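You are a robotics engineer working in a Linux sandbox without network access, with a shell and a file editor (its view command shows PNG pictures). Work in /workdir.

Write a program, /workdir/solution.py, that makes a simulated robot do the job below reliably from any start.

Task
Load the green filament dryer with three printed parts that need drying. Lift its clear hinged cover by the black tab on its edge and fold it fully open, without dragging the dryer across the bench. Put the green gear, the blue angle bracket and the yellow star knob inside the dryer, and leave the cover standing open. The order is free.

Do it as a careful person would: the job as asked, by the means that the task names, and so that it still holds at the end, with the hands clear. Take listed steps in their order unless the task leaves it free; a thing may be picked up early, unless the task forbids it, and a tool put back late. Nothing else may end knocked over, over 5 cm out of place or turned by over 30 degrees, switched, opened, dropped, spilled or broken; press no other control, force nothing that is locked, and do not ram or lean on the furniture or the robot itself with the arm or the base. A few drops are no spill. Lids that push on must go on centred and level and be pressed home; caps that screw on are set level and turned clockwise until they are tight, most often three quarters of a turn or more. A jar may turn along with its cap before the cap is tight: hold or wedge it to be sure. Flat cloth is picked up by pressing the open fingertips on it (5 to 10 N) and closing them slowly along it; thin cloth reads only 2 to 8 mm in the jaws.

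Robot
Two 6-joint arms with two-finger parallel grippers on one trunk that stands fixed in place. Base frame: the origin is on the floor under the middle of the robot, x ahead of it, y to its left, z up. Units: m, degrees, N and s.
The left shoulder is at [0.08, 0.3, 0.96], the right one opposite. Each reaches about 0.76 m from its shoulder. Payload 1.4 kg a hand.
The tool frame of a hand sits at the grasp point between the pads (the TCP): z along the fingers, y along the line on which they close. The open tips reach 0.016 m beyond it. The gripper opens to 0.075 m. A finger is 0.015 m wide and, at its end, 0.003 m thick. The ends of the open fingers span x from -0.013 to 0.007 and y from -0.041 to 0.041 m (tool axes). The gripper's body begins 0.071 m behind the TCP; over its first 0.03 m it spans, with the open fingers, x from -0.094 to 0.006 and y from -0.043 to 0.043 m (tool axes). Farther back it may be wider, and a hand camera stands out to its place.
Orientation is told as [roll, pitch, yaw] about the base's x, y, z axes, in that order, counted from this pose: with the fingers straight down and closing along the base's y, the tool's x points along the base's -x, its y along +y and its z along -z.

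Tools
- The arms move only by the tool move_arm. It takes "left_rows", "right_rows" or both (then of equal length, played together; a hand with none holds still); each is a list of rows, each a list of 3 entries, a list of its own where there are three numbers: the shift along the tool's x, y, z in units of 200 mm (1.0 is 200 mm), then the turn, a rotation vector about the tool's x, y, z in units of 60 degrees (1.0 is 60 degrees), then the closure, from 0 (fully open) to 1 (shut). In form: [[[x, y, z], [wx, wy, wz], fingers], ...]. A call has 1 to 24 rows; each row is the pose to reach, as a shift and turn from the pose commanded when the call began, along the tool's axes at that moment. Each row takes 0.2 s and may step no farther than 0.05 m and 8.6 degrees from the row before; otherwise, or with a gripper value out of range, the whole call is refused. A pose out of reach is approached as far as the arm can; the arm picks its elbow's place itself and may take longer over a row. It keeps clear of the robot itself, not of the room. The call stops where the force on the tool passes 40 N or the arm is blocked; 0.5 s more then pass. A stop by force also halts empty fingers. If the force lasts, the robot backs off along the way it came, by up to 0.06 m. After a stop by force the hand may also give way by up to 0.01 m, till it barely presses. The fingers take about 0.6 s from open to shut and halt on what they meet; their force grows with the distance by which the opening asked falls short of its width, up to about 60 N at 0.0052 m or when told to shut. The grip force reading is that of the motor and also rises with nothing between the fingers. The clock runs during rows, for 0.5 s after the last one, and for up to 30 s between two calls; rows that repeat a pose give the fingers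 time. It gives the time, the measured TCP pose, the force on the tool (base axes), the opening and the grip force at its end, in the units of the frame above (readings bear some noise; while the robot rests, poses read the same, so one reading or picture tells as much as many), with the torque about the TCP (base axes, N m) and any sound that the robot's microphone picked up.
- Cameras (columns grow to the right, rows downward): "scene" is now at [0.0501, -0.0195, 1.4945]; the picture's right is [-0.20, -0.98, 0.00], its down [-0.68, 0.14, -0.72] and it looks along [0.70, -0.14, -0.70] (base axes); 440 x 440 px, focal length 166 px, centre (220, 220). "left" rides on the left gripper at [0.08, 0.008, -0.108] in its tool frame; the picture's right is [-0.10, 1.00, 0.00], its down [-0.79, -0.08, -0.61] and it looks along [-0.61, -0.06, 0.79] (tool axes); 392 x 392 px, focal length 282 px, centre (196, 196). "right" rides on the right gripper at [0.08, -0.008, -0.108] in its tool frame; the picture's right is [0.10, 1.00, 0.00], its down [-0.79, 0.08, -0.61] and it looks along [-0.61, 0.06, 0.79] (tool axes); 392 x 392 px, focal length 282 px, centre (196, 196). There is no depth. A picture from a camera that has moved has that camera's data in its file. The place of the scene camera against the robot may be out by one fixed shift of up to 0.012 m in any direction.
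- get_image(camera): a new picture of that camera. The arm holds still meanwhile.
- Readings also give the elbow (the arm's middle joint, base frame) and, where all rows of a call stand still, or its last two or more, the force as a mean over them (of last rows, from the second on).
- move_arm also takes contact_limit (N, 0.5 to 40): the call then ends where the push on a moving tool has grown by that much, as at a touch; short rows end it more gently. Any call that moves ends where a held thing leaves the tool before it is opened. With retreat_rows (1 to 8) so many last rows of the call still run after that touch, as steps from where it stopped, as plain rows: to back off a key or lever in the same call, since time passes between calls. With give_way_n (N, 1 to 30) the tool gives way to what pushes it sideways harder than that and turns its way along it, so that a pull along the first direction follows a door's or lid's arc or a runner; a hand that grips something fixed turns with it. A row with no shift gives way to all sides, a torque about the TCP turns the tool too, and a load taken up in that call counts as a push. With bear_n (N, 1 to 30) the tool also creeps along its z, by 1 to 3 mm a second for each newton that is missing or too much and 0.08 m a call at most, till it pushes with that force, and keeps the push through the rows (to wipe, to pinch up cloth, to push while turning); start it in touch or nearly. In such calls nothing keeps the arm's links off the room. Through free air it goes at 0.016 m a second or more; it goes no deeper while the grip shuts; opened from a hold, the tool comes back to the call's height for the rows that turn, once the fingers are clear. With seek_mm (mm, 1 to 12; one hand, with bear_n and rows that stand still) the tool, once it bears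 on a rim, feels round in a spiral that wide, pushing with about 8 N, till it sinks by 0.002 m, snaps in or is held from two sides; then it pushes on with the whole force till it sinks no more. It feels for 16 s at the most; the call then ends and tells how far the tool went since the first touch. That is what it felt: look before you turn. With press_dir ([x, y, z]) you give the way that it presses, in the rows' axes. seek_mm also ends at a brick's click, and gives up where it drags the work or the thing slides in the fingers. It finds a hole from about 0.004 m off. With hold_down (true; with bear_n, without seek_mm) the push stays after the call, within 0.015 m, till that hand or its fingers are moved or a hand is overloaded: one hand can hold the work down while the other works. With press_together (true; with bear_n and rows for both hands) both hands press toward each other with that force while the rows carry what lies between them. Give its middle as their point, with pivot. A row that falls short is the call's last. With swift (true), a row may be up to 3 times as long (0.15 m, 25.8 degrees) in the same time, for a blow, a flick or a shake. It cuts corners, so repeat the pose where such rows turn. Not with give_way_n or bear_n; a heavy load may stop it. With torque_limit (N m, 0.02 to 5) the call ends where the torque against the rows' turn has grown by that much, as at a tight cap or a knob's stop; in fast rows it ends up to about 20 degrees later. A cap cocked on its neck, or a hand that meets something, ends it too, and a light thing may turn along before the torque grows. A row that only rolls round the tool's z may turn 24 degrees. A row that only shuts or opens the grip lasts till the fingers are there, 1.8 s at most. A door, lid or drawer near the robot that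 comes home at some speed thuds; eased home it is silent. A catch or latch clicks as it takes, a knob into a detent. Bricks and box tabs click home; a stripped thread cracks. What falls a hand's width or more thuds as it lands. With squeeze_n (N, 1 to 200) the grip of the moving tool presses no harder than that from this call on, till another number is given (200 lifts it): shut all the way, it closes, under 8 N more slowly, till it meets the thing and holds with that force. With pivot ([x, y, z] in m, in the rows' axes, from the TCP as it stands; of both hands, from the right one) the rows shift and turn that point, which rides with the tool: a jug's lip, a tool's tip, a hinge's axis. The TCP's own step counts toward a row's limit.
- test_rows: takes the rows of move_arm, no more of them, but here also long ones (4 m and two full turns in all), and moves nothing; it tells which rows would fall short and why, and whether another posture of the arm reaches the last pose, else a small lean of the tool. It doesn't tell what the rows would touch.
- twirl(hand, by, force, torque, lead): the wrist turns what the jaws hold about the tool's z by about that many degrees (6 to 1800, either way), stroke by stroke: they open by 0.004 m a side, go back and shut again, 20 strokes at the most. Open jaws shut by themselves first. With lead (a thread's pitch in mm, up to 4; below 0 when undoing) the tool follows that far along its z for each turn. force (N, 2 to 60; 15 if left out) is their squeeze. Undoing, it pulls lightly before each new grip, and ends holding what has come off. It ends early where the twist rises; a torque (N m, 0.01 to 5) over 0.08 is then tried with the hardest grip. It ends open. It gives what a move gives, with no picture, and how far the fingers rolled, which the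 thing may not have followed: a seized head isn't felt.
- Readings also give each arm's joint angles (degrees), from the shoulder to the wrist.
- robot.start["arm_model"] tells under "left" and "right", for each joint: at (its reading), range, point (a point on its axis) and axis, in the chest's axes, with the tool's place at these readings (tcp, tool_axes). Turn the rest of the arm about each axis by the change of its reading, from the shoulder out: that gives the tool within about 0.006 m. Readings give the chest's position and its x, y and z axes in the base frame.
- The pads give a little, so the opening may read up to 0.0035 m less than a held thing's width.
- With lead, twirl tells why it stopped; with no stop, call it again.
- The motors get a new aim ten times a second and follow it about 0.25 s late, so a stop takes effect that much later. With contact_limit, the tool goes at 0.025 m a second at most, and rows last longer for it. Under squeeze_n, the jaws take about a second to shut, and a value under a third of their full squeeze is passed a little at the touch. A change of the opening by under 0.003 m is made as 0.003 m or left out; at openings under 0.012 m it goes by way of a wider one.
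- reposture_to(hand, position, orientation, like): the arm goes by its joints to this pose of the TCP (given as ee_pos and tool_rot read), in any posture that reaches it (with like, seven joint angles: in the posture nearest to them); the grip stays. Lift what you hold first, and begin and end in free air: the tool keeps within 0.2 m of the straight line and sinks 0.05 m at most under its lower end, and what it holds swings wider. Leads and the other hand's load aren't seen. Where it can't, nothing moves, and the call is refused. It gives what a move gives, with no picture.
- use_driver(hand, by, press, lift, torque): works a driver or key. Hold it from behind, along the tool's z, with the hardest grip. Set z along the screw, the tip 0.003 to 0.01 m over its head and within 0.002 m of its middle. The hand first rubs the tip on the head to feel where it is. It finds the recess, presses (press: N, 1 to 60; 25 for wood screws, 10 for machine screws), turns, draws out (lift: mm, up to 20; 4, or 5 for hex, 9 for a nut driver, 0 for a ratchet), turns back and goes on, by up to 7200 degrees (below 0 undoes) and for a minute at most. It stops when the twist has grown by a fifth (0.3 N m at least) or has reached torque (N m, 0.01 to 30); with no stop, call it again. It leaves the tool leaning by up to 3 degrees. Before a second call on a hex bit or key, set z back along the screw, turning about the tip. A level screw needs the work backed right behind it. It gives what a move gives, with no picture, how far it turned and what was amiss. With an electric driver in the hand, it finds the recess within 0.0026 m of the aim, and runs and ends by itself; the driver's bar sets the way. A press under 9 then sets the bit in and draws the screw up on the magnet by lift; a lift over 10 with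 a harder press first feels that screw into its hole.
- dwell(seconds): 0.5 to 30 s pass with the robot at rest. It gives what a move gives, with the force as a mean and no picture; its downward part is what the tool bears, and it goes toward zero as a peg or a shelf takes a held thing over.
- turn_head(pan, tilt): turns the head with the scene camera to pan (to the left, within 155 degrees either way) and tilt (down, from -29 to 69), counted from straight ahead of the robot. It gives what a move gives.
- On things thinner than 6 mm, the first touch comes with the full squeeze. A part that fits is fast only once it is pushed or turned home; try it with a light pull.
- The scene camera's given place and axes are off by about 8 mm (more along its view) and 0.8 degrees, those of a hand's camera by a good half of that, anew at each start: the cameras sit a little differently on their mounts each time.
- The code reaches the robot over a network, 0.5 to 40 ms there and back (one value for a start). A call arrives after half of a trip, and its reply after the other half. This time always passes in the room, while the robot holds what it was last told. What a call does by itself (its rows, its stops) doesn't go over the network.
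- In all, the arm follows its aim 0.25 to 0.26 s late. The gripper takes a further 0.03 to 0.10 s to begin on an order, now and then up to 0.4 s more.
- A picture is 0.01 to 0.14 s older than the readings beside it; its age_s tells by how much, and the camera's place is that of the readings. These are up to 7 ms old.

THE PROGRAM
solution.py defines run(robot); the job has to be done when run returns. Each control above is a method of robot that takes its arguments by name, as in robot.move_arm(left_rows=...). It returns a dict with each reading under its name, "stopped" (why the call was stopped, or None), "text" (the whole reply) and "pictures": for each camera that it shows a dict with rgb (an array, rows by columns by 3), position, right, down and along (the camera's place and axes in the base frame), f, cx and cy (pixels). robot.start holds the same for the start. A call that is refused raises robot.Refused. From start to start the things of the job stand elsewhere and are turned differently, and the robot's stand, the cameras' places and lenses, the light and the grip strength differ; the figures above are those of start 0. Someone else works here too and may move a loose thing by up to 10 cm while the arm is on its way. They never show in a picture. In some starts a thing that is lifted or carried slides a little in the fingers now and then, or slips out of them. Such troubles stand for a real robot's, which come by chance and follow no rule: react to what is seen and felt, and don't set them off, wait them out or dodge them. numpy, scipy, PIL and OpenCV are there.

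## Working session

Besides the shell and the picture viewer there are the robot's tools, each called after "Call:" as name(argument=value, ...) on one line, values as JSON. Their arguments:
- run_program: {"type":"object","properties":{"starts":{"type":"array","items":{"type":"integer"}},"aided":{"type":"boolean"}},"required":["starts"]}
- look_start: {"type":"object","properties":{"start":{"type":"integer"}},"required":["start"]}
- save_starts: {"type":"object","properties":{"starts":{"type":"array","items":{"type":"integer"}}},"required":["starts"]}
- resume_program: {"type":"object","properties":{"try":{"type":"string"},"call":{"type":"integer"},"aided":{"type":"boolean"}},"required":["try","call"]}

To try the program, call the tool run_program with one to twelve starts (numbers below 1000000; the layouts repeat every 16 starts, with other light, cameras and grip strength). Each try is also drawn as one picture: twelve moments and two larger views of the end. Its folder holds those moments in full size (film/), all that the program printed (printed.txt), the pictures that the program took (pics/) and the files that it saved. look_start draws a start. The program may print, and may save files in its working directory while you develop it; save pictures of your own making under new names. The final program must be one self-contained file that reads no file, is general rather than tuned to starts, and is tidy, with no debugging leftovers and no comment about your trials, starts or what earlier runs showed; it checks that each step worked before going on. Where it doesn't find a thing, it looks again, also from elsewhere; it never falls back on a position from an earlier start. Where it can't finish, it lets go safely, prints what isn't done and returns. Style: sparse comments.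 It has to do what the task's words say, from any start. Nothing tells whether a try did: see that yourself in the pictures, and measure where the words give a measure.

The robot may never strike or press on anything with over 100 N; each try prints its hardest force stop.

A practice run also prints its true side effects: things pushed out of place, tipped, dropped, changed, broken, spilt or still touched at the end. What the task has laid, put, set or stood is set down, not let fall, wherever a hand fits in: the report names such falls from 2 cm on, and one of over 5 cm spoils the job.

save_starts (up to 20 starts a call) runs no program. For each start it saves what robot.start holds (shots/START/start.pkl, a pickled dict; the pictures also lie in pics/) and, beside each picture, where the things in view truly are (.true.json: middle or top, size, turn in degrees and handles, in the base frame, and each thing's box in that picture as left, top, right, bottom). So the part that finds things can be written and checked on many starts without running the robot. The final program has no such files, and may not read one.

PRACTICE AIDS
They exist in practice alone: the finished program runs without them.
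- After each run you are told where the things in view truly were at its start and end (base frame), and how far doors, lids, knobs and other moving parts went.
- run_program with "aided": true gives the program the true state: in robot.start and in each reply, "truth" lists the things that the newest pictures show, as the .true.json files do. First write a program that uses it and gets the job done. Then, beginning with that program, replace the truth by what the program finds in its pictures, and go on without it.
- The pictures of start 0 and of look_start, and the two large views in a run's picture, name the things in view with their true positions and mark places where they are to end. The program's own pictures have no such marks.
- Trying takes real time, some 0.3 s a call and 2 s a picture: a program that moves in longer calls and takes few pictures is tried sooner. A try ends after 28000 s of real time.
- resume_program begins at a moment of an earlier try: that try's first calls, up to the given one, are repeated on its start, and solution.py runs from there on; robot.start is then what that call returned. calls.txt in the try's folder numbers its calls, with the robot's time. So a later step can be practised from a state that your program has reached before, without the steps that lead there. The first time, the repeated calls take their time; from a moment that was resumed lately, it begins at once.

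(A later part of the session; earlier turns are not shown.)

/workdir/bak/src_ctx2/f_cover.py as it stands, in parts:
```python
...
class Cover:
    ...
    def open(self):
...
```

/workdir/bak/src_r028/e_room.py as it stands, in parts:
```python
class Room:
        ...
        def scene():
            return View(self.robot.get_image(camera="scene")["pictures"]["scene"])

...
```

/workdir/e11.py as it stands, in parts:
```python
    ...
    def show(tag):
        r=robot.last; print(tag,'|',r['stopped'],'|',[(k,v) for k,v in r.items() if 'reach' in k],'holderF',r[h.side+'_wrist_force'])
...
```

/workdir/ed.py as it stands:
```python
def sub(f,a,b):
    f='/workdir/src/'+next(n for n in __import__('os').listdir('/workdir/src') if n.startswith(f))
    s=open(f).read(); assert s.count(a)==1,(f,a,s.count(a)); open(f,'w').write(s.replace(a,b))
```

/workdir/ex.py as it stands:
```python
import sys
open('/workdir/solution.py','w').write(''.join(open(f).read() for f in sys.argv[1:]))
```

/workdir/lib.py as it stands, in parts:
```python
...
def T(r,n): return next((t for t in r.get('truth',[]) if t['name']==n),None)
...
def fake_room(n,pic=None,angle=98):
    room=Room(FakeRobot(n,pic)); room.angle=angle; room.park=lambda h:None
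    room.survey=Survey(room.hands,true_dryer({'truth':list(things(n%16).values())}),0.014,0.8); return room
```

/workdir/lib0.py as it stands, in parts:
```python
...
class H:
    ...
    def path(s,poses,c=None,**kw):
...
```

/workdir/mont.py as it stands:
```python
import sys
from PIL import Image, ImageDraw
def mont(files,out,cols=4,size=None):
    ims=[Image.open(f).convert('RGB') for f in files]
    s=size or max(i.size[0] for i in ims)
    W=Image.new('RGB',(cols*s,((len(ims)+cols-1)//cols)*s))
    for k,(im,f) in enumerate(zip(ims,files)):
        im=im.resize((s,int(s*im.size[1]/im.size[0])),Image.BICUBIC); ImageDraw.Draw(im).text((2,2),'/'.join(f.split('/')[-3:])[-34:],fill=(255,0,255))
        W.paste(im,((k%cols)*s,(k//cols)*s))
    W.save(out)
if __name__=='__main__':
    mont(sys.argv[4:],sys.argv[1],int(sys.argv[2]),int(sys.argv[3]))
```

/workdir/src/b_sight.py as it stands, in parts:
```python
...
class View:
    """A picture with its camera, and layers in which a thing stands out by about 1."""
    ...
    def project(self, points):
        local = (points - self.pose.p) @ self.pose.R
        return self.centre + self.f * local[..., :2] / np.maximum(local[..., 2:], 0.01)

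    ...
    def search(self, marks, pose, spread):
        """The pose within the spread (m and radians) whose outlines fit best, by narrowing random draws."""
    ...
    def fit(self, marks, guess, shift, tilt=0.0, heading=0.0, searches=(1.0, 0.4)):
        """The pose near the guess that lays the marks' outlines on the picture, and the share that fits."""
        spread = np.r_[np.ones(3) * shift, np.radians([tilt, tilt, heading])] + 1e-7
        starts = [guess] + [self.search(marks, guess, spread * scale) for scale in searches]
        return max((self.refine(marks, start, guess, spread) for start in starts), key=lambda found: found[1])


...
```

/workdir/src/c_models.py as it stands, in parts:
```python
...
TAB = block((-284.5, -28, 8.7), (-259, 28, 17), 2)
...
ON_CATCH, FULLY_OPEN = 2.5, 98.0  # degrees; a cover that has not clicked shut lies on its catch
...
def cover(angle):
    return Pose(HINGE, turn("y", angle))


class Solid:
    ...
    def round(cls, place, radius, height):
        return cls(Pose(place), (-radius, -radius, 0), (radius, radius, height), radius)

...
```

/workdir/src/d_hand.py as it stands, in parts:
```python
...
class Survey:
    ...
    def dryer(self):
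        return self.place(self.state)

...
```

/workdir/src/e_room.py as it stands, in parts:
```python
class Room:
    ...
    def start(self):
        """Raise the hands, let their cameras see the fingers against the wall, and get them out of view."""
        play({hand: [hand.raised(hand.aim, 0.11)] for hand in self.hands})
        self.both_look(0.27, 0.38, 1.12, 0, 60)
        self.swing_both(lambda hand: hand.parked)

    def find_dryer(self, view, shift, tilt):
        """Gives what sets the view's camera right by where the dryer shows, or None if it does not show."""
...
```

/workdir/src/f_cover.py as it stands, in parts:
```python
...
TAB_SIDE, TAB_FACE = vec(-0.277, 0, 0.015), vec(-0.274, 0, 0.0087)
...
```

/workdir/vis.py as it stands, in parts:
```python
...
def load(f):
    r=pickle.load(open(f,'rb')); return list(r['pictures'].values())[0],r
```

View /tmp/m.png

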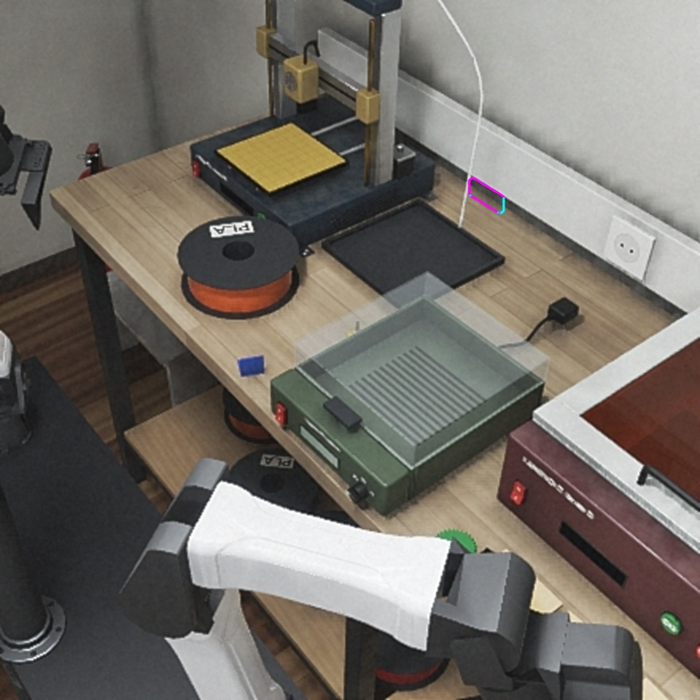

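```bash
cd /workdir; cat > t31.py <<'E'
from lib import *
from multiprocessing import Pool
cv2.setNumThreads(1)
H=((98, 91, 98), (80, 62, 90), (68, 62, 90), (0, 0, 3))
def job(f):
    d=pickle.load(open(f,'rb')); n=int(re.search(r'(?:start|shots/)(\d+)',f).group(1)); pic=d['pictures']['scene']
    lid=0 if 'shots' in f else (T(d,'filament dryer lid') or {'now':None})['now']
    room=fake_room(n); v=View(pic); c=room.find_dryer(v,0.014,0.8)
    if not c or lid is None: return None
    v.pose=c@v.pose; arc=np.array([room.dryer(cover(a)(TAB_SIDE)) for a in range(99)]); out=[]
    for g,lo,hi in H:
        seen,share=v.fit([("dark",[TAB],80)],room.dryer@cover(g),0.004+g/16000,0.3,0.3,[1])
        a=np.linalg.norm(v.project(arc)-v.project(seen(TAB_SIDE)),axis=1).argmin()
        out.append(share*(lo<=a<=hi))
    return f,lid,abs(pic['position'][1])>0.15,out
if __name__=='__main__':
    F=glob.glob('shots/*/start.pkl')+sorted(glob.glob('runs/028_*/p*scene.pkl')+glob.glob('runs/03[467]_*/p*scene.pkl')+glob.glob('runs/040_*/p003*scene.pkl'))
    R=[r for r in Pool(2).map(job,F,2) if r]; pickle.dump(R,open('/tmp/t31.pkl','wb'))
    np.set_printoptions(suppress=True,linewidth=200,precision=2)
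    for name,sel in (('shut, start pose',lambda r:'shots' in r[0]),('shut, parked',lambda r:'runs' in r[0] and r[1]<5),('open',lambda r:r[1]>95)):
        for fixed in (0,1):
            A=np.array([r[3] for r in R if sel(r) and r[2]==fixed])
            if len(A): print(name,'fixed' if fixed else 'head',len(A)); print(np.percentile(A,[0,10,50,90,100],axis=0).T)
E
time python3 t31.py; grep -h cover_angle runs/036_*/dev.txt | awk '{printf "%s ",$6}'
```

```text
shut, start pose head 97
[[0.   0.   0.   0.   0.  ]
 [0.16 0.28 0.36 0.37 0.39]
 [0.   0.   0.36 0.39 0.58]
 [0.91 0.98 1.   1.   1.  ]]
shut, start pose fixed 15
[[0.   0.   0.36 0.38 0.39]
 [0.   0.13 0.44 0.65 0.66]
 [0.   0.07 0.35 0.46 0.49]
 [0.61 0.69 0.89 0.94 0.98]]
shut, parked head 9
[[0.   0.   0.   0.   0.  ]
 [0.32 0.33 0.36 0.37 0.38]
 [0.   0.27 0.37 0.4  0.51]
 [0.99 0.99 1.   1.   1.  ]]
shut, parked fixed 10
[[0.25 0.26 0.35 0.39 0.4 ]
 [0.33 0.45 0.59 0.68 0.78]
 [0.14 0.21 0.35 0.48 0.5 ]
 [0.84 0.87 0.89 0.92 0.96]]
open head 18
[[0.98 0.98 1.   1.   1.  ]
 [0.   0.   0.   0.08 0.27]
 [0.   0.   0.2  0.33 0.35]
 [0.   0.   0.04 0.35 0.37]]
open fixed 19
[[0.62 0.62 0.94 1.   1.  ]
 [0.14 0.21 0.47 0.54 0.57]
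 [0.   0.   0.15 0.41 0.43]
 [0.1  0.25 0.33 0.36 0.38]]
0.00 0.00 0.00 0.00 0.00 0.00 0.00 0.00 0.00 0.00 0.00 0.00 0.70 0.00 0.57 0.00 1.00 0.81 0.00 0.00 0.00 0.00 0.00 0.00 0.00 0.00 0.00 0.00 0.00 0.00 0.64 0.39 0.63 0.00 0.50 0.00 0.96 0.42 0.00 0.75 0.00 0.00 0.00 0.00 0.00 0.00 0.00 0.00 0.00 0.00 0.00 0.00 0.44 0.00 0.60 0.00 0.75 0.80 0.00 0.00 0.00 0.00 0.23 0.00 0.00 0.00 0.00 0.55 0.00 0.00 0.00 0.00 0.46 0.49 0.06 0.49 0.00 0.88 1.00 1.00 0.00 0.00 0.00 0.00 0.00 0.00 0.00 0.00 0.00 0.00 0.00 0.00 0.49 0.44 0.61 0.00 0.99 0.99 0.00 0.00 0.00 0.00 0.00 0.00 0.00 0.00 0.00 0.00 0.00 0.00 0.53 0.00 0.53 0.00 1.00 1.00 
real	2m25.320s
user	4m26.799s
sys	0m14.773s
```

```bash
cd /workdir; cat > /tmp/e.py <<'E'
import sys; sys.path.insert(0,'/workdir')
from ed import sub
sub('f','''    """How far the cover stands open, by where on its arc the tab shows; as last known if it does not show."""
    arc = np.array([room.dryer(cover(angle)(TAB_SIDE)) for angle in range(99)])
''','''    """How far the cover stands open, by where on its arc the tab shows best; as last known unless it shows clearly."""
    arc = np.array([room.dryer(cover(angle)(TAB_SIDE)) for angle in range(99)])
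    found = [(0.82, room.angle)]
''')
sub('f','''        if share > 0.7 and low <= angle <= high:
            return guess if guess in (0, FULLY_OPEN) else angle
    return room.angle
''','''        if low <= angle <= high:
            found.append((share + 0.08 * (low <= room.angle <= high), guess if guess in (0, FULLY_OPEN) else angle))
    return max(found)[1]
''')
sub('h','"the work stopped before it"','"the work stopped early"')
E
python3 /tmp/e.py; awk 'length>120 {print FILENAME":"FNR": "length}' src/*.py; python3 - <<'E'
import pickle,glob,re,numpy as np
R=pickle.load(open('/tmp/t31.pkl','rb'))
m=[(r[3][3 if r[1]<5 else 0]-max(r[3][:3] if r[1]<5 else r[3][1:]),r[0]) for r in R if r[1]<5 or r[1]>95]; print([(round(float(a),2),f[-26:]) for a,f in sorted(m)[:4]])
ran={int(re.search(r'start(\d+)',f)[1]) for f in glob.glob('runs/*')}
for f in sorted(glob.glob('shots/*/start.pkl')):
    st=pickle.load(open(f,'rb')); n=int(f.split('/')[1]); p=st['pictures']['scene']
    if 'head pan, tilt' not in st: print(n,n%16,'ran' if n in ran else 'NEW',np.round(p['position'],2),round(p['along'][2],2))
E
python3 ex.py src/*.py dev.py
```

```text
[(0.06, '37_start288/p029_scene.pkl'), (0.08, '37_start288/p013_scene.pkl'), (0.09, '_start77702/p003_scene.pkl'), (0.14, '028_start23/p027_scene.pkl')]
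14 14 ran [-0.04  0.39  1.72] -0.73
200 8 ran [-0.31 -0.89  2.19] -0.71
206 14 NEW [-0.05  0.38  1.72] -0.73
211 3 ran [-0.14  0.64  1.92] -0.72
217 9 ran [-0.52  1.19  1.56] -0.3
221 13 ran [ 0.05 -0.51  1.65] -0.7
222 14 NEW [-0.1   0.48  2.1 ] -0.84
233 9 ran [-0.33  0.89  1.33] -0.21
238 14 ran [-0.93  1.28  2.12] -0.5
242 2 ran [-0.14 -0.59  1.96] -0.76
254 14 NEW [-0.12  0.45  2.09] -0.83
265 9 NEW [-0.86  0.86  1.45] -0.22
270 14 ran [-0.73  1.02  1.6 ] -0.32
279 7 ran [-0.07  0.5   2.05] -0.79
286 14 NEW [-0.76  0.99  1.56] -0.3
288 0 ran [-0.16  0.58  1.96] -0.76
289 1 ran [-0.8   1.52  1.8 ] -0.34
295 7 NEW [0.03 0.45 1.67] -0.73
7 7 ran [-0.1   0.57  1.99] -0.78
```

```bash
cd /workdir; python3 ex.py src/*.py; python3 -c "import solution"; cp solution.py bak/solution_r041.py; cp -r src bak/src_r041
```

```text
(no output)
```

Call:
run_program(starts=[77702,206,222,254,265,286,295])

```text
start 77702: the program ran to its end; ended at 190 s after 105 calls; force stops 0; side effects: none; picture: runs/041_start77702/film.png
truly, at the start (base frame, m): filament dryer lid middle [0.556, 0.001, 0.955], turned to -0.0 degrees (shut 0.0, open 98.0); plastic gear middle [0.434, -0.219, 0.858], turned 23.0 degrees; filament dryer well top [0.561, 0.001, 0.88], turned -88.0 degrees; plastic bracket middle [0.415, 0.219, 0.868], turned 157.0 degrees; filament dryer middle [0.539, 0.001, 0.885], turned -88.0 degrees; plywood blank middle [0.454, -0.31, 0.853], turned -91.0 degrees; plywood blank middle [0.454, -0.422, 0.853], turned -87.0 degrees; laser engraver start key middle [0.531, -0.47, 0.905], slid to -0.0 (shut 0.0, open 0.002); filament dryer switch middle [0.378, 0.086, 0.882], turned to -7.0 degrees (shut -7.0, open 7.0); filament spool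 middle [0.519, 0.405, 0.882], turned 157.0 degrees; plywood blank middle [0.454, -0.534, 0.853], turned -93.0 degrees; laser engraver lid middle [0.757, -0.41, 0.987], turned to 0.0 degrees (shut 0.0, open 88.0)
truly, at the end (base frame, m): filament dryer lid middle [0.744, 0.007, 1.051], turned to 98.0 degrees (shut 0.0, open 98.0); plastic gear middle [0.506, -0.064, 0.888], turned 27.0 degrees; filament dryer well top [0.561, 0.001, 0.88], turned -88.0 degrees; plastic bracket middle [0.504, 0.063, 0.898], turned 153.0 degrees; yellow knob middle [0.501, -0.003, 0.897], turned -93.0 degrees; filament dryer middle [0.539, 0.001, 0.885], turned -88.0 degrees; plywood blank middle [0.454, -0.534, 0.853], turned -93.0 degrees; plywood blank middle [0.454, -0.422, 0.853], turned -87.0 degrees; laser engraver stop key middle [0.531, -0.52, 0.905], slid to -0.0 (shut 0.0, open 0.002); laser engraver start key middle [0.531, -0.47, 0.905], slid to -0.0 (shut 0.0, open 0.002); plywood blank middle [0.454, -0.31, 0.853], turned -91.0 degrees; filament spool middle [0.519, 0.405, 0.882], turned 157.0 degrees; laser engraver switch middle [0.528, -0.23, 0.905], turned to -7.0 degrees (shut -7.0, open 7.0)
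truly, parts that move: filament dryer lid turns from 0 (shut) to 98 (open) degrees: -0 at the start, -0 to 98 on the way, 98 at the end; laser engraver start key slides from 0 (shut) to 2 (open) mm: -0 at the start, -0 to -0 on the way, -0 at the end; filament dryer switch turns from -7 (shut) to 7 (open) degrees: -7 at the start, -7 to -7 on the way, -7 at the end; laser engraver lid turns from 0 (shut) to 88 (open) degrees: 0 at the start, 0 to 0 on the way, 0 at the end; laser engraver switch turns from -7 (shut) to 7 (open) degrees: -7 at the start, -7 to -7 on the way, -7 at the end; laser engraver stop key slides from 0 (shut) to 2 (open) mm: -0 at the start, -0 to -0 on the way, -0 at the end; filament dryer heat dial turns from 0 (shut) to 120 (open) degrees: 0 at the start, 0 to 0 on the way, 0 at the end; filament printer switch turns from -7 (shut) to 7 (open) degrees: -7 at the start, -7 to -7 on the way, -7 at the end

start 206: the program ran to its end; ended at 188 s after 100 calls; force stops 0; side effects: none; picture: runs/041_start206/film.png
truly, at the start (base frame, m): filament dryer lid middle [0.62, 0.15, 0.955], turned to -0.0 degrees (shut 0.0, open 98.0); plastic gear middle [0.413, -0.043, 0.858], turned -11.0 degrees; filament dryer well top [0.625, 0.15, 0.88], turned -90.0 degrees; plastic bracket middle [0.462, 0.386, 0.868], turned 61.0 degrees; yellow knob middle [0.584, 0.317, 0.867], turned 55.0 degrees; filament dryer middle [0.603, 0.15, 0.885], turned -90.0 degrees; plywood blank middle [0.454, -0.272, 0.853], turned -87.0 degrees; plywood blank middle [0.454, -0.384, 0.853], turned -93.0 degrees; filament dryer switch middle [0.444, 0.24, 0.882], turned to -7.0 degrees (shut -7.0, open 7.0); plywood blank middle [0.454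, -0.16, 0.853], turned -91.0 degrees; laser engraver switch middle [0.528, -0.08, 0.905], turned to -7.0 degrees (shut -7.0, open 7.0); filament dryer heat dial middle [0.441, 0.066, 0.878], turned to 0.0 degrees (shut 0.0, open 120.0); filament spool middle [0.519, 0.555, 0.882], turned 157.0 degrees; laser engraver lid middle [0.757, -0.26, 0.987], turned to 0.0 degrees (shut 0.0, open 88.0)
truly, at the end (base frame, m): filament dryer lid middle [0.809, 0.15, 1.051], turned to 98.0 degrees (shut 0.0, open 98.0); plastic gear middle [0.57, 0.09, 0.888], turned -35.0 degrees; filament dryer well top [0.625, 0.15, 0.88], turned -90.0 degrees; plastic bracket middle [0.565, 0.21, 0.898], turned 16.0 degrees; yellow knob middle [0.625, 0.214, 0.897], turned 68.0 degrees; filament dryer middle [0.603, 0.15, 0.885], turned -90.0 degrees; plywood blank middle [0.454, -0.384, 0.853], turned -93.0 degrees; filament spool middle [0.519, 0.555, 0.882], turned 157.0 degrees; laser engraver stop key middle [0.531, -0.37, 0.905], slid to -0.0 (shut 0.0, open 0.002); plywood blank middle [0.454, -0.272, 0.853], turned -87.0 degrees; filament dryer switch middle [0.444, 0.24, 0.882], turned to -7.0 degrees (shut -7.0, open 7.0); laser engraver start key middle [0.531, -0.32, 0.905], slid to -0.0 (shut 0.0, open 0.002)
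truly, parts that move: filament dryer lid turns from 0 (shut) to 98 (open) degrees: -0 at the start, -0 to 98 on the way, 98 at the end; filament dryer switch turns from -7 (shut) to 7 (open) degrees: -7 at the start, -7 to -7 on the way, -7 at the end; laser engraver switch turns from -7 (shut) to 7 (open) degrees: -7 at the start, -7 to -7 on the way, -7 at the end; filament dryer heat dial turns from 0 (shut) to 120 (open) degrees: 0 at the start, 0 to 0 on the way, 0 at the end; laser engraver lid turns from 0 (shut) to 88 (open) degrees: 0 at the start, 0 to 0 on the way, 0 at the end; laser engraver stop key slides from 0 (shut) to 2 (open) mm: -0 at the start, -0 to -0 on the way, -0 at the end; laser engraver start key slides from 0 (shut) to 2 (open) mm: -0 at the start, -0 to -0 on the way, -0 at the end; filament printer bed slides from -85 (shut) to 15 (open) mm: 0 at the start, 0 to 0 on the way, 0 at the end

start 222: the program ran to its end; ended at 199 s after 108 calls; force stops 0; side effects: none; picture: runs/041_start222/film.png
truly, at the start (base frame, m): filament dryer lid middle [0.62, 0.15, 0.955], turned to -0.0 degrees (shut 0.0, open 98.0); plastic gear middle [0.413, -0.043, 0.858], turned -11.0 degrees; filament dryer well top [0.625, 0.15, 0.88], turned -90.0 degrees; plastic bracket middle [0.462, 0.386, 0.868], turned 61.0 degrees; yellow knob middle [0.584, 0.317, 0.867], turned 55.0 degrees; filament dryer middle [0.603, 0.15, 0.885], turned -90.0 degrees; plywood blank middle [0.454, -0.272, 0.853], turned -87.0 degrees; plywood blank middle [0.454, -0.384, 0.853], turned -93.0 degrees; laser engraver start key middle [0.531, -0.32, 0.905], slid to -0.0 (shut 0.0, open 0.002); filament dryer switch middle [0.444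, 0.24, 0.882], turned to -7.0 degrees (shut -7.0, open 7.0); plywood blank middle [0.454, -0.16, 0.853], turned -91.0 degrees; laser engraver switch middle [0.528, -0.08, 0.905], turned to -7.0 degrees (shut -7.0, open 7.0); filament dryer heat dial middle [0.441, 0.066, 0.878], turned to 0.0 degrees (shut 0.0, open 120.0); filament spool middle [0.519, 0.555, 0.882], turned 157.0 degrees; laser engraver lid middle [0.757, -0.26, 0.987], turned to 0.0 degrees (shut 0.0, open 88.0)
truly, at the end (base frame, m): filament dryer lid middle [0.809, 0.15, 1.051], turned to 98.0 degrees (shut 0.0, open 98.0); plastic gear middle [0.568, 0.093, 0.888], turned -35.0 degrees; filament dryer well top [0.625, 0.15, 0.88], turned -90.0 degrees; plastic bracket middle [0.566, 0.212, 0.898], turned 16.0 degrees; yellow knob middle [0.624, 0.216, 0.897], turned 68.0 degrees; filament dryer middle [0.603, 0.15, 0.885], turned -90.0 degrees; plywood blank middle [0.454, -0.384, 0.853], turned -93.0 degrees; filament spool middle [0.519, 0.555, 0.882], turned 157.0 degrees; laser engraver stop key middle [0.531, -0.37, 0.905], slid to -0.0 (shut 0.0, open 0.002); plywood blank middle [0.454, -0.272, 0.853], turned -87.0 degrees; filament dryer switch middle [0.444, 0.24, 0.882], turned to -7.0 degrees (shut -7.0, open 7.0); laser engraver start key middle [0.531, -0.32, 0.905], slid to -0.0 (shut 0.0, open 0.002)
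truly, parts that move: filament dryer lid turns from 0 (shut) to 98 (open) degrees: -0 at the start, -0 to 98 on the way, 98 at the end; laser engraver start key slides from 0 (shut) to 2 (open) mm: -0 at the start, -0 to -0 on the way, -0 at the end; filament dryer switch turns from -7 (shut) to 7 (open) degrees: -7 at the start, -7 to -7 on the way, -7 at the end; laser engraver switch turns from -7 (shut) to 7 (open) degrees: -7 at the start, -7 to -7 on the way, -7 at the end; filament dryer heat dial turns from 0 (shut) to 120 (open) degrees: 0 at the start, 0 to 0 on the way, 0 at the end; laser engraver lid turns from 0 (shut) to 88 (open) degrees: 0 at the start, 0 to 0 on the way, 0 at the end; laser engraver stop key slides from 0 (shut) to 2 (open) mm: -0 at the start, -0 to -0 on the way, -0 at the end; filament printer bed slides from -85 (shut) to 15 (open) mm: 0 at the start, 0 to 0 on the way, 0 at the end

start 254: the program ran to its end; ended at 201 s after 106 calls; force stops 0; side effects: none; picture: runs/041_start254/film.png
truly, at the start (base frame, m): filament dryer lid middle [0.62, 0.15, 0.955], turned to -0.0 degrees (shut 0.0, open 98.0); plastic gear middle [0.413, -0.043, 0.858], turned -11.0 degrees; filament dryer well top [0.625, 0.15, 0.88], turned -90.0 degrees; plastic bracket middle [0.462, 0.386, 0.868], turned 61.0 degrees; yellow knob middle [0.584, 0.317, 0.867], turned 55.0 degrees; filament dryer middle [0.603, 0.15, 0.885], turned -90.0 degrees; plywood blank middle [0.454, -0.272, 0.853], turned -87.0 degrees; plywood blank middle [0.454, -0.384, 0.853], turned -93.0 degrees; laser engraver start key middle [0.531, -0.32, 0.905], slid to -0.0 (shut 0.0, open 0.002); filament dryer switch middle [0.444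, 0.24, 0.882], turned to -7.0 degrees (shut -7.0, open 7.0); plywood blank middle [0.454, -0.16, 0.853], turned -91.0 degrees; laser engraver switch middle [0.528, -0.08, 0.905], turned to -7.0 degrees (shut -7.0, open 7.0); filament dryer heat dial middle [0.441, 0.066, 0.878], turned to 0.0 degrees (shut 0.0, open 120.0); filament spool middle [0.519, 0.555, 0.882], turned 157.0 degrees; laser engraver lid middle [0.757, -0.26, 0.987], turned to 0.0 degrees (shut 0.0, open 88.0)
truly, at the end (base frame, m): filament dryer lid middle [0.809, 0.15, 1.051], turned to 98.0 degrees (shut 0.0, open 98.0); plastic gear middle [0.569, 0.089, 0.888], turned -35.0 degrees; filament dryer well top [0.625, 0.15, 0.88], turned -90.0 degrees; plastic bracket middle [0.584, 0.215, 0.898], turned 107.0 degrees; yellow knob middle [0.565, 0.151, 0.897], turned 74.0 degrees; filament dryer middle [0.603, 0.15, 0.885], turned -90.0 degrees; plywood blank middle [0.454, -0.384, 0.853], turned -93.0 degrees; filament spool middle [0.519, 0.555, 0.882], turned 157.0 degrees; laser engraver stop key middle [0.531, -0.37, 0.905], slid to -0.0 (shut 0.0, open 0.002); plywood blank middle [0.454, -0.272, 0.853], turned -87.0 degrees; filament dryer switch middle [0.444, 0.24, 0.882], turned to -7.0 degrees (shut -7.0, open 7.0); laser engraver start key middle [0.531, -0.32, 0.905], slid to -0.0 (shut 0.0, open 0.002)
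truly, parts that move: filament dryer lid turns from 0 (shut) to 98 (open) degrees: -0 at the start, -0 to 98 on the way, 98 at the end; laser engraver start key slides from 0 (shut) to 2 (open) mm: -0 at the start, -0 to -0 on the way, -0 at the end; filament dryer switch turns from -7 (shut) to 7 (open) degrees: -7 at the start, -7 to -7 on the way, -7 at the end; laser engraver switch turns from -7 (shut) to 7 (open) degrees: -7 at the start, -7 to -7 on the way, -7 at the end; filament dryer heat dial turns from 0 (shut) to 120 (open) degrees: 0 at the start, 0 to 0 on the way, 0 at the end; laser engraver lid turns from 0 (shut) to 88 (open) degrees: 0 at the start, 0 to 0 on the way, 0 at the end; laser engraver stop key slides from 0 (shut) to 2 (open) mm: -0 at the start, -0 to -0 on the way, -0 at the end; filament printer bed slides from -85 (shut) to 15 (open) mm: 0 at the start, 0 to 0 on the way, 0 at the end

start 265: the program ran to its end; ended at 212 s after 119 calls; force stops 0; side effects: none; picture: runs/041_start265/film.png
truly, at the start (base frame, m): filament dryer lid middle [0.57, 0.05, 0.955], turned to -0.0 degrees (shut 0.0, open 98.0); plastic gear middle [0.366, -0.137, 0.858], turned -89.0 degrees; plastic bracket middle [0.432, 0.279, 0.868], turned -22.0 degrees; yellow knob middle [0.417, 0.217, 0.867], turned 128.0 degrees; filament dryer middle [0.553, 0.05, 0.885], turned -90.0 degrees; plywood blank middle [0.404, -0.26, 0.853], turned -91.0 degrees; plywood blank middle [0.404, -0.372, 0.853], turned -87.0 degrees; filament spool middle [0.469, 0.455, 0.882], turned 157.0 degrees; laser engraver switch middle [0.478, -0.18, 0.905], turned to -7.0 degrees (shut -7.0, open 7.0); plywood blank middle [0.404,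 -0.484, 0.853], turned -93.0 degrees; laser engraver start key middle [0.481, -0.42, 0.905], slid to -0.0 (shut 0.0, open 0.002); filament dryer heat dial middle [0.391, -0.034, 0.878], turned to 0.0 degrees (shut 0.0, open 120.0); laser engraver lid middle [0.707, -0.36, 0.987], turned to 0.0 degrees (shut 0.0, open 88.0)
truly, at the end (base frame, m): filament dryer lid middle [0.759, 0.05, 1.051], turned to 98.0 degrees (shut 0.0, open 98.0); filament dryer well top [0.575, 0.05, 0.88], turned -90.0 degrees; plastic bracket middle [0.516, 0.109, 0.898], turned -45.0 degrees; yellow knob middle [0.511, 0.049, 0.897], turned 150.0 degrees; filament dryer middle [0.553, 0.05, 0.885], turned -90.0 degrees; plywood blank middle [0.404, -0.484, 0.853], turned -93.0 degrees; filament spool middle [0.469, 0.455, 0.882], turned 157.0 degrees; plywood blank middle [0.404, -0.372, 0.853], turned -87.0 degrees; laser engraver stop key middle [0.481, -0.47, 0.905], slid to -0.0 (shut 0.0, open 0.002); laser engraver start key middle [0.481, -0.42, 0.905], slid to -0.0 (shut 0.0, open 0.002); plywood blank middle [0.404, -0.26, 0.853], turned -91.0 degrees; filament dryer switch middle [0.394, 0.14, 0.882], turned to -7.0 degrees (shut -7.0, open 7.0)
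truly, parts that move: filament dryer lid turns from 0 (shut) to 98 (open) degrees: -0 at the start, -0 to 98 on the way, 98 at the end; laser engraver switch turns from -7 (shut) to 7 (open) degrees: -7 at the start, -7 to -7 on the way, -7 at the end; laser engraver start key slides from 0 (shut) to 2 (open) mm: -0 at the start, -0 to -0 on the way, -0 at the end; filament dryer heat dial turns from 0 (shut) to 120 (open) degrees: 0 at the start, 0 to 0 on the way, 0 at the end; laser engraver lid turns from 0 (shut) to 88 (open) degrees: 0 at the start, 0 to 0 on the way, 0 at the end; filament dryer switch turns from -7 (shut) to 7 (open) degrees: -7 at the start, -7 to -7 on the way, -7 at the end; laser engraver stop key slides from 0 (shut) to 2 (open) mm: -0 at the start, -0 to -0 on the way, -0 at the end; filament printer stop key slides from 0 (shut) to 2 (open) mm: -0 at the start, -0 to -0 on the way, -0 at the end

start 286: the program ran to its end; ended at 223 s after 122 calls; force stops 0; side effects: none; picture: runs/041_start286/film.png
truly, at the start (base frame, m): filament dryer lid middle [0.62, 0.15, 0.955], turned to -0.0 degrees (shut 0.0, open 98.0); plastic gear middle [0.413, -0.043, 0.858], turned -11.0 degrees; plastic bracket middle [0.462, 0.386, 0.868], turned 61.0 degrees; yellow knob middle [0.584, 0.317, 0.867], turned 55.0 degrees; filament dryer middle [0.603, 0.15, 0.885], turned -90.0 degrees; plywood blank middle [0.454, -0.272, 0.853], turned -87.0 degrees; plywood blank middle [0.454, -0.384, 0.853], turned -93.0 degrees; filament dryer switch middle [0.444, 0.24, 0.882], turned to -7.0 degrees (shut -7.0, open 7.0); plywood blank middle [0.454, -0.16, 0.853], turned -91.0 degrees; filament spool middle [0.519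, 0.555, 0.882], turned 157.0 degrees; laser engraver lid middle [0.757, -0.26, 0.987], turned to 0.0 degrees (shut 0.0, open 88.0)
truly, at the end (base frame, m): filament dryer lid middle [0.809, 0.15, 1.051], turned to 98.0 degrees (shut 0.0, open 98.0); plastic gear middle [0.57, 0.088, 0.888], turned -35.0 degrees; filament dryer well top [0.625, 0.15, 0.88], turned -90.0 degrees; plastic bracket middle [0.567, 0.213, 0.898], turned 16.0 degrees; yellow knob middle [0.565, 0.151, 0.897], turned 63.0 degrees; filament dryer middle [0.603, 0.15, 0.885], turned -90.0 degrees; plywood blank middle [0.454, -0.384, 0.853], turned -93.0 degrees; filament spool middle [0.519, 0.555, 0.882], turned 157.0 degrees; laser engraver stop key middle [0.531, -0.37, 0.905], slid to -0.0 (shut 0.0, open 0.002); plywood blank middle [0.454, -0.272, 0.853], turned -87.0 degrees; filament dryer switch middle [0.444, 0.24, 0.882], turned to -7.0 degrees (shut -7.0, open 7.0); laser engraver start key middle [0.531, -0.32, 0.905], slid to -0.0 (shut 0.0, open 0.002)
truly, parts that move: filament dryer lid turns from 0 (shut) to 98 (open) degrees: -0 at the start, -0 to 98 on the way, 98 at the end; filament dryer switch turns from -7 (shut) to 7 (open) degrees: -7 at the start, -7 to -7 on the way, -7 at the end; laser engraver lid turns from 0 (shut) to 88 (open) degrees: 0 at the start, 0 to 0 on the way, 0 at the end; laser engraver stop key slides from 0 (shut) to 2 (open) mm: -0 at the start, -0 to -0 on the way, -0 at the end; laser engraver start key slides from 0 (shut) to 2 (open) mm: -0 at the start, -0 to -0 on the way, -0 at the end; filament dryer heat dial turns from 0 (shut) to 120 (open) degrees: 0 at the start, 0 to 0 on the way, 0 at the end; laser engraver switch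 turns from -7 (shut) to 7 (open) degrees: -7 at the start, -7 to -7 on the way, -7 at the end; filament printer bed slides from -85 (shut) to 15 (open) mm: 0 at the start, 0 to 0 on the way, 0 at the end

start 295: the program ran to its end; ended at 218 s after 119 calls; force stops 0; side effects: none; picture: runs/041_start295/film.png
truly, at the start (base frame, m): filament dryer lid middle [0.581, -0.004, 0.955], turned to -0.0 degrees (shut 0.0, open 98.0); plastic gear middle [0.45, -0.223, 0.858], turned 92.0 degrees; filament dryer well top [0.586, -0.005, 0.88], turned -97.0 degrees; yellow knob middle [0.607, 0.217, 0.867], turned 154.0 degrees; filament dryer middle [0.564, -0.002, 0.885], turned -97.0 degrees; plywood blank middle [0.404, -0.31, 0.853], turned -91.0 degrees; plywood blank middle [0.404, -0.422, 0.853], turned -87.0 degrees; laser engraver switch middle [0.478, -0.23, 0.905], turned to -7.0 degrees (shut -7.0, open 7.0); filament spool middle [0.469, 0.405, 0.882], turned 157.0 degrees; filament dryer switch middle [0.417, 0.106, 0.882], turned to -7.0 degrees (shut -7.0, open 7.0); filament dryer heat dial middle [0.393, -0.066, 0.878], turned to 0.0 degrees (shut 0.0, open 120.0); plywood blank middle [0.404, -0.534, 0.853], turned -93.0 degrees; laser engraver lid middle [0.707, -0.41, 0.987], turned to 0.0 degrees (shut 0.0, open 88.0)
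truly, at the end (base frame, m): filament dryer lid middle [0.768, -0.027, 1.051], turned to 98.0 degrees (shut 0.0, open 98.0); plastic gear middle [0.523, -0.061, 0.888], turned 133.0 degrees; filament dryer well top [0.586, -0.005, 0.88], turned -97.0 degrees; plastic bracket middle [0.535, 0.067, 0.898], turned 154.0 degrees; yellow knob middle [0.527, 0.004, 0.897], turned 112.0 degrees; filament dryer middle [0.564, -0.002, 0.885], turned -97.0 degrees; plywood blank middle [0.404, -0.534, 0.853], turned -93.0 degrees; plywood blank middle [0.404, -0.422, 0.853], turned -87.0 degrees; laser engraver stop key middle [0.481, -0.52, 0.905], slid to -0.0 (shut 0.0, open 0.002); laser engraver start key middle [0.481, -0.47, 0.905], slid to -0.0 (shut 0.0, open 0.002); filament spool middle [0.469, 0.405, 0.882], turned 157.0 degrees; plywood blank middle [0.404, -0.31, 0.853], turned -91.0 degrees; laser engraver switch middle [0.478, -0.23, 0.905], turned to -7.0 degrees (shut -7.0, open 7.0)
truly, parts that move: filament dryer lid turns from 0 (shut) to 98 (open) degrees: -0 at the start, -0 to 98 on the way, 98 at the end; laser engraver switch turns from -7 (shut) to 7 (open) degrees: -7 at the start, -7 to -7 on the way, -7 at the end; filament dryer switch turns from -7 (shut) to 7 (open) degrees: -7 at the start, -7 to -7 on the way, -7 at the end; filament dryer heat dial turns from 0 (shut) to 120 (open) degrees: 0 at the start, 0 to 0 on the way, 0 at the end; laser engraver lid turns from 0 (shut) to 88 (open) degrees: 0 at the start, 0 to 0 on the way, 0 at the end; laser engraver stop key slides from 0 (shut) to 2 (open) mm: -0 at the start, -0 to -0 on the way, -0 at the end; laser engraver start key slides from 0 (shut) to 2 (open) mm: -0 at the start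, -0 to -0 on the way, -0 at the end; fume filter switch turns from -7 (shut) to 7 (open) degrees: -7 at the start, -7 to -7 on the way, -7 at the end
```

```bash
cd /workdir; F=$(ls runs/041_start265/pics/*.png | tail -5); echo $F; python3 mont.py /tmp/m.png 3 392 $F runs/041_start265/film/11_*.png
```

```text
runs/041_start265/pics/135_left.png runs/041_start265/pics/139_left.png runs/041_start265/pics/140_right.png runs/041_start265/pics/142_left.png runs/041_start265/pics/143_right.png
```

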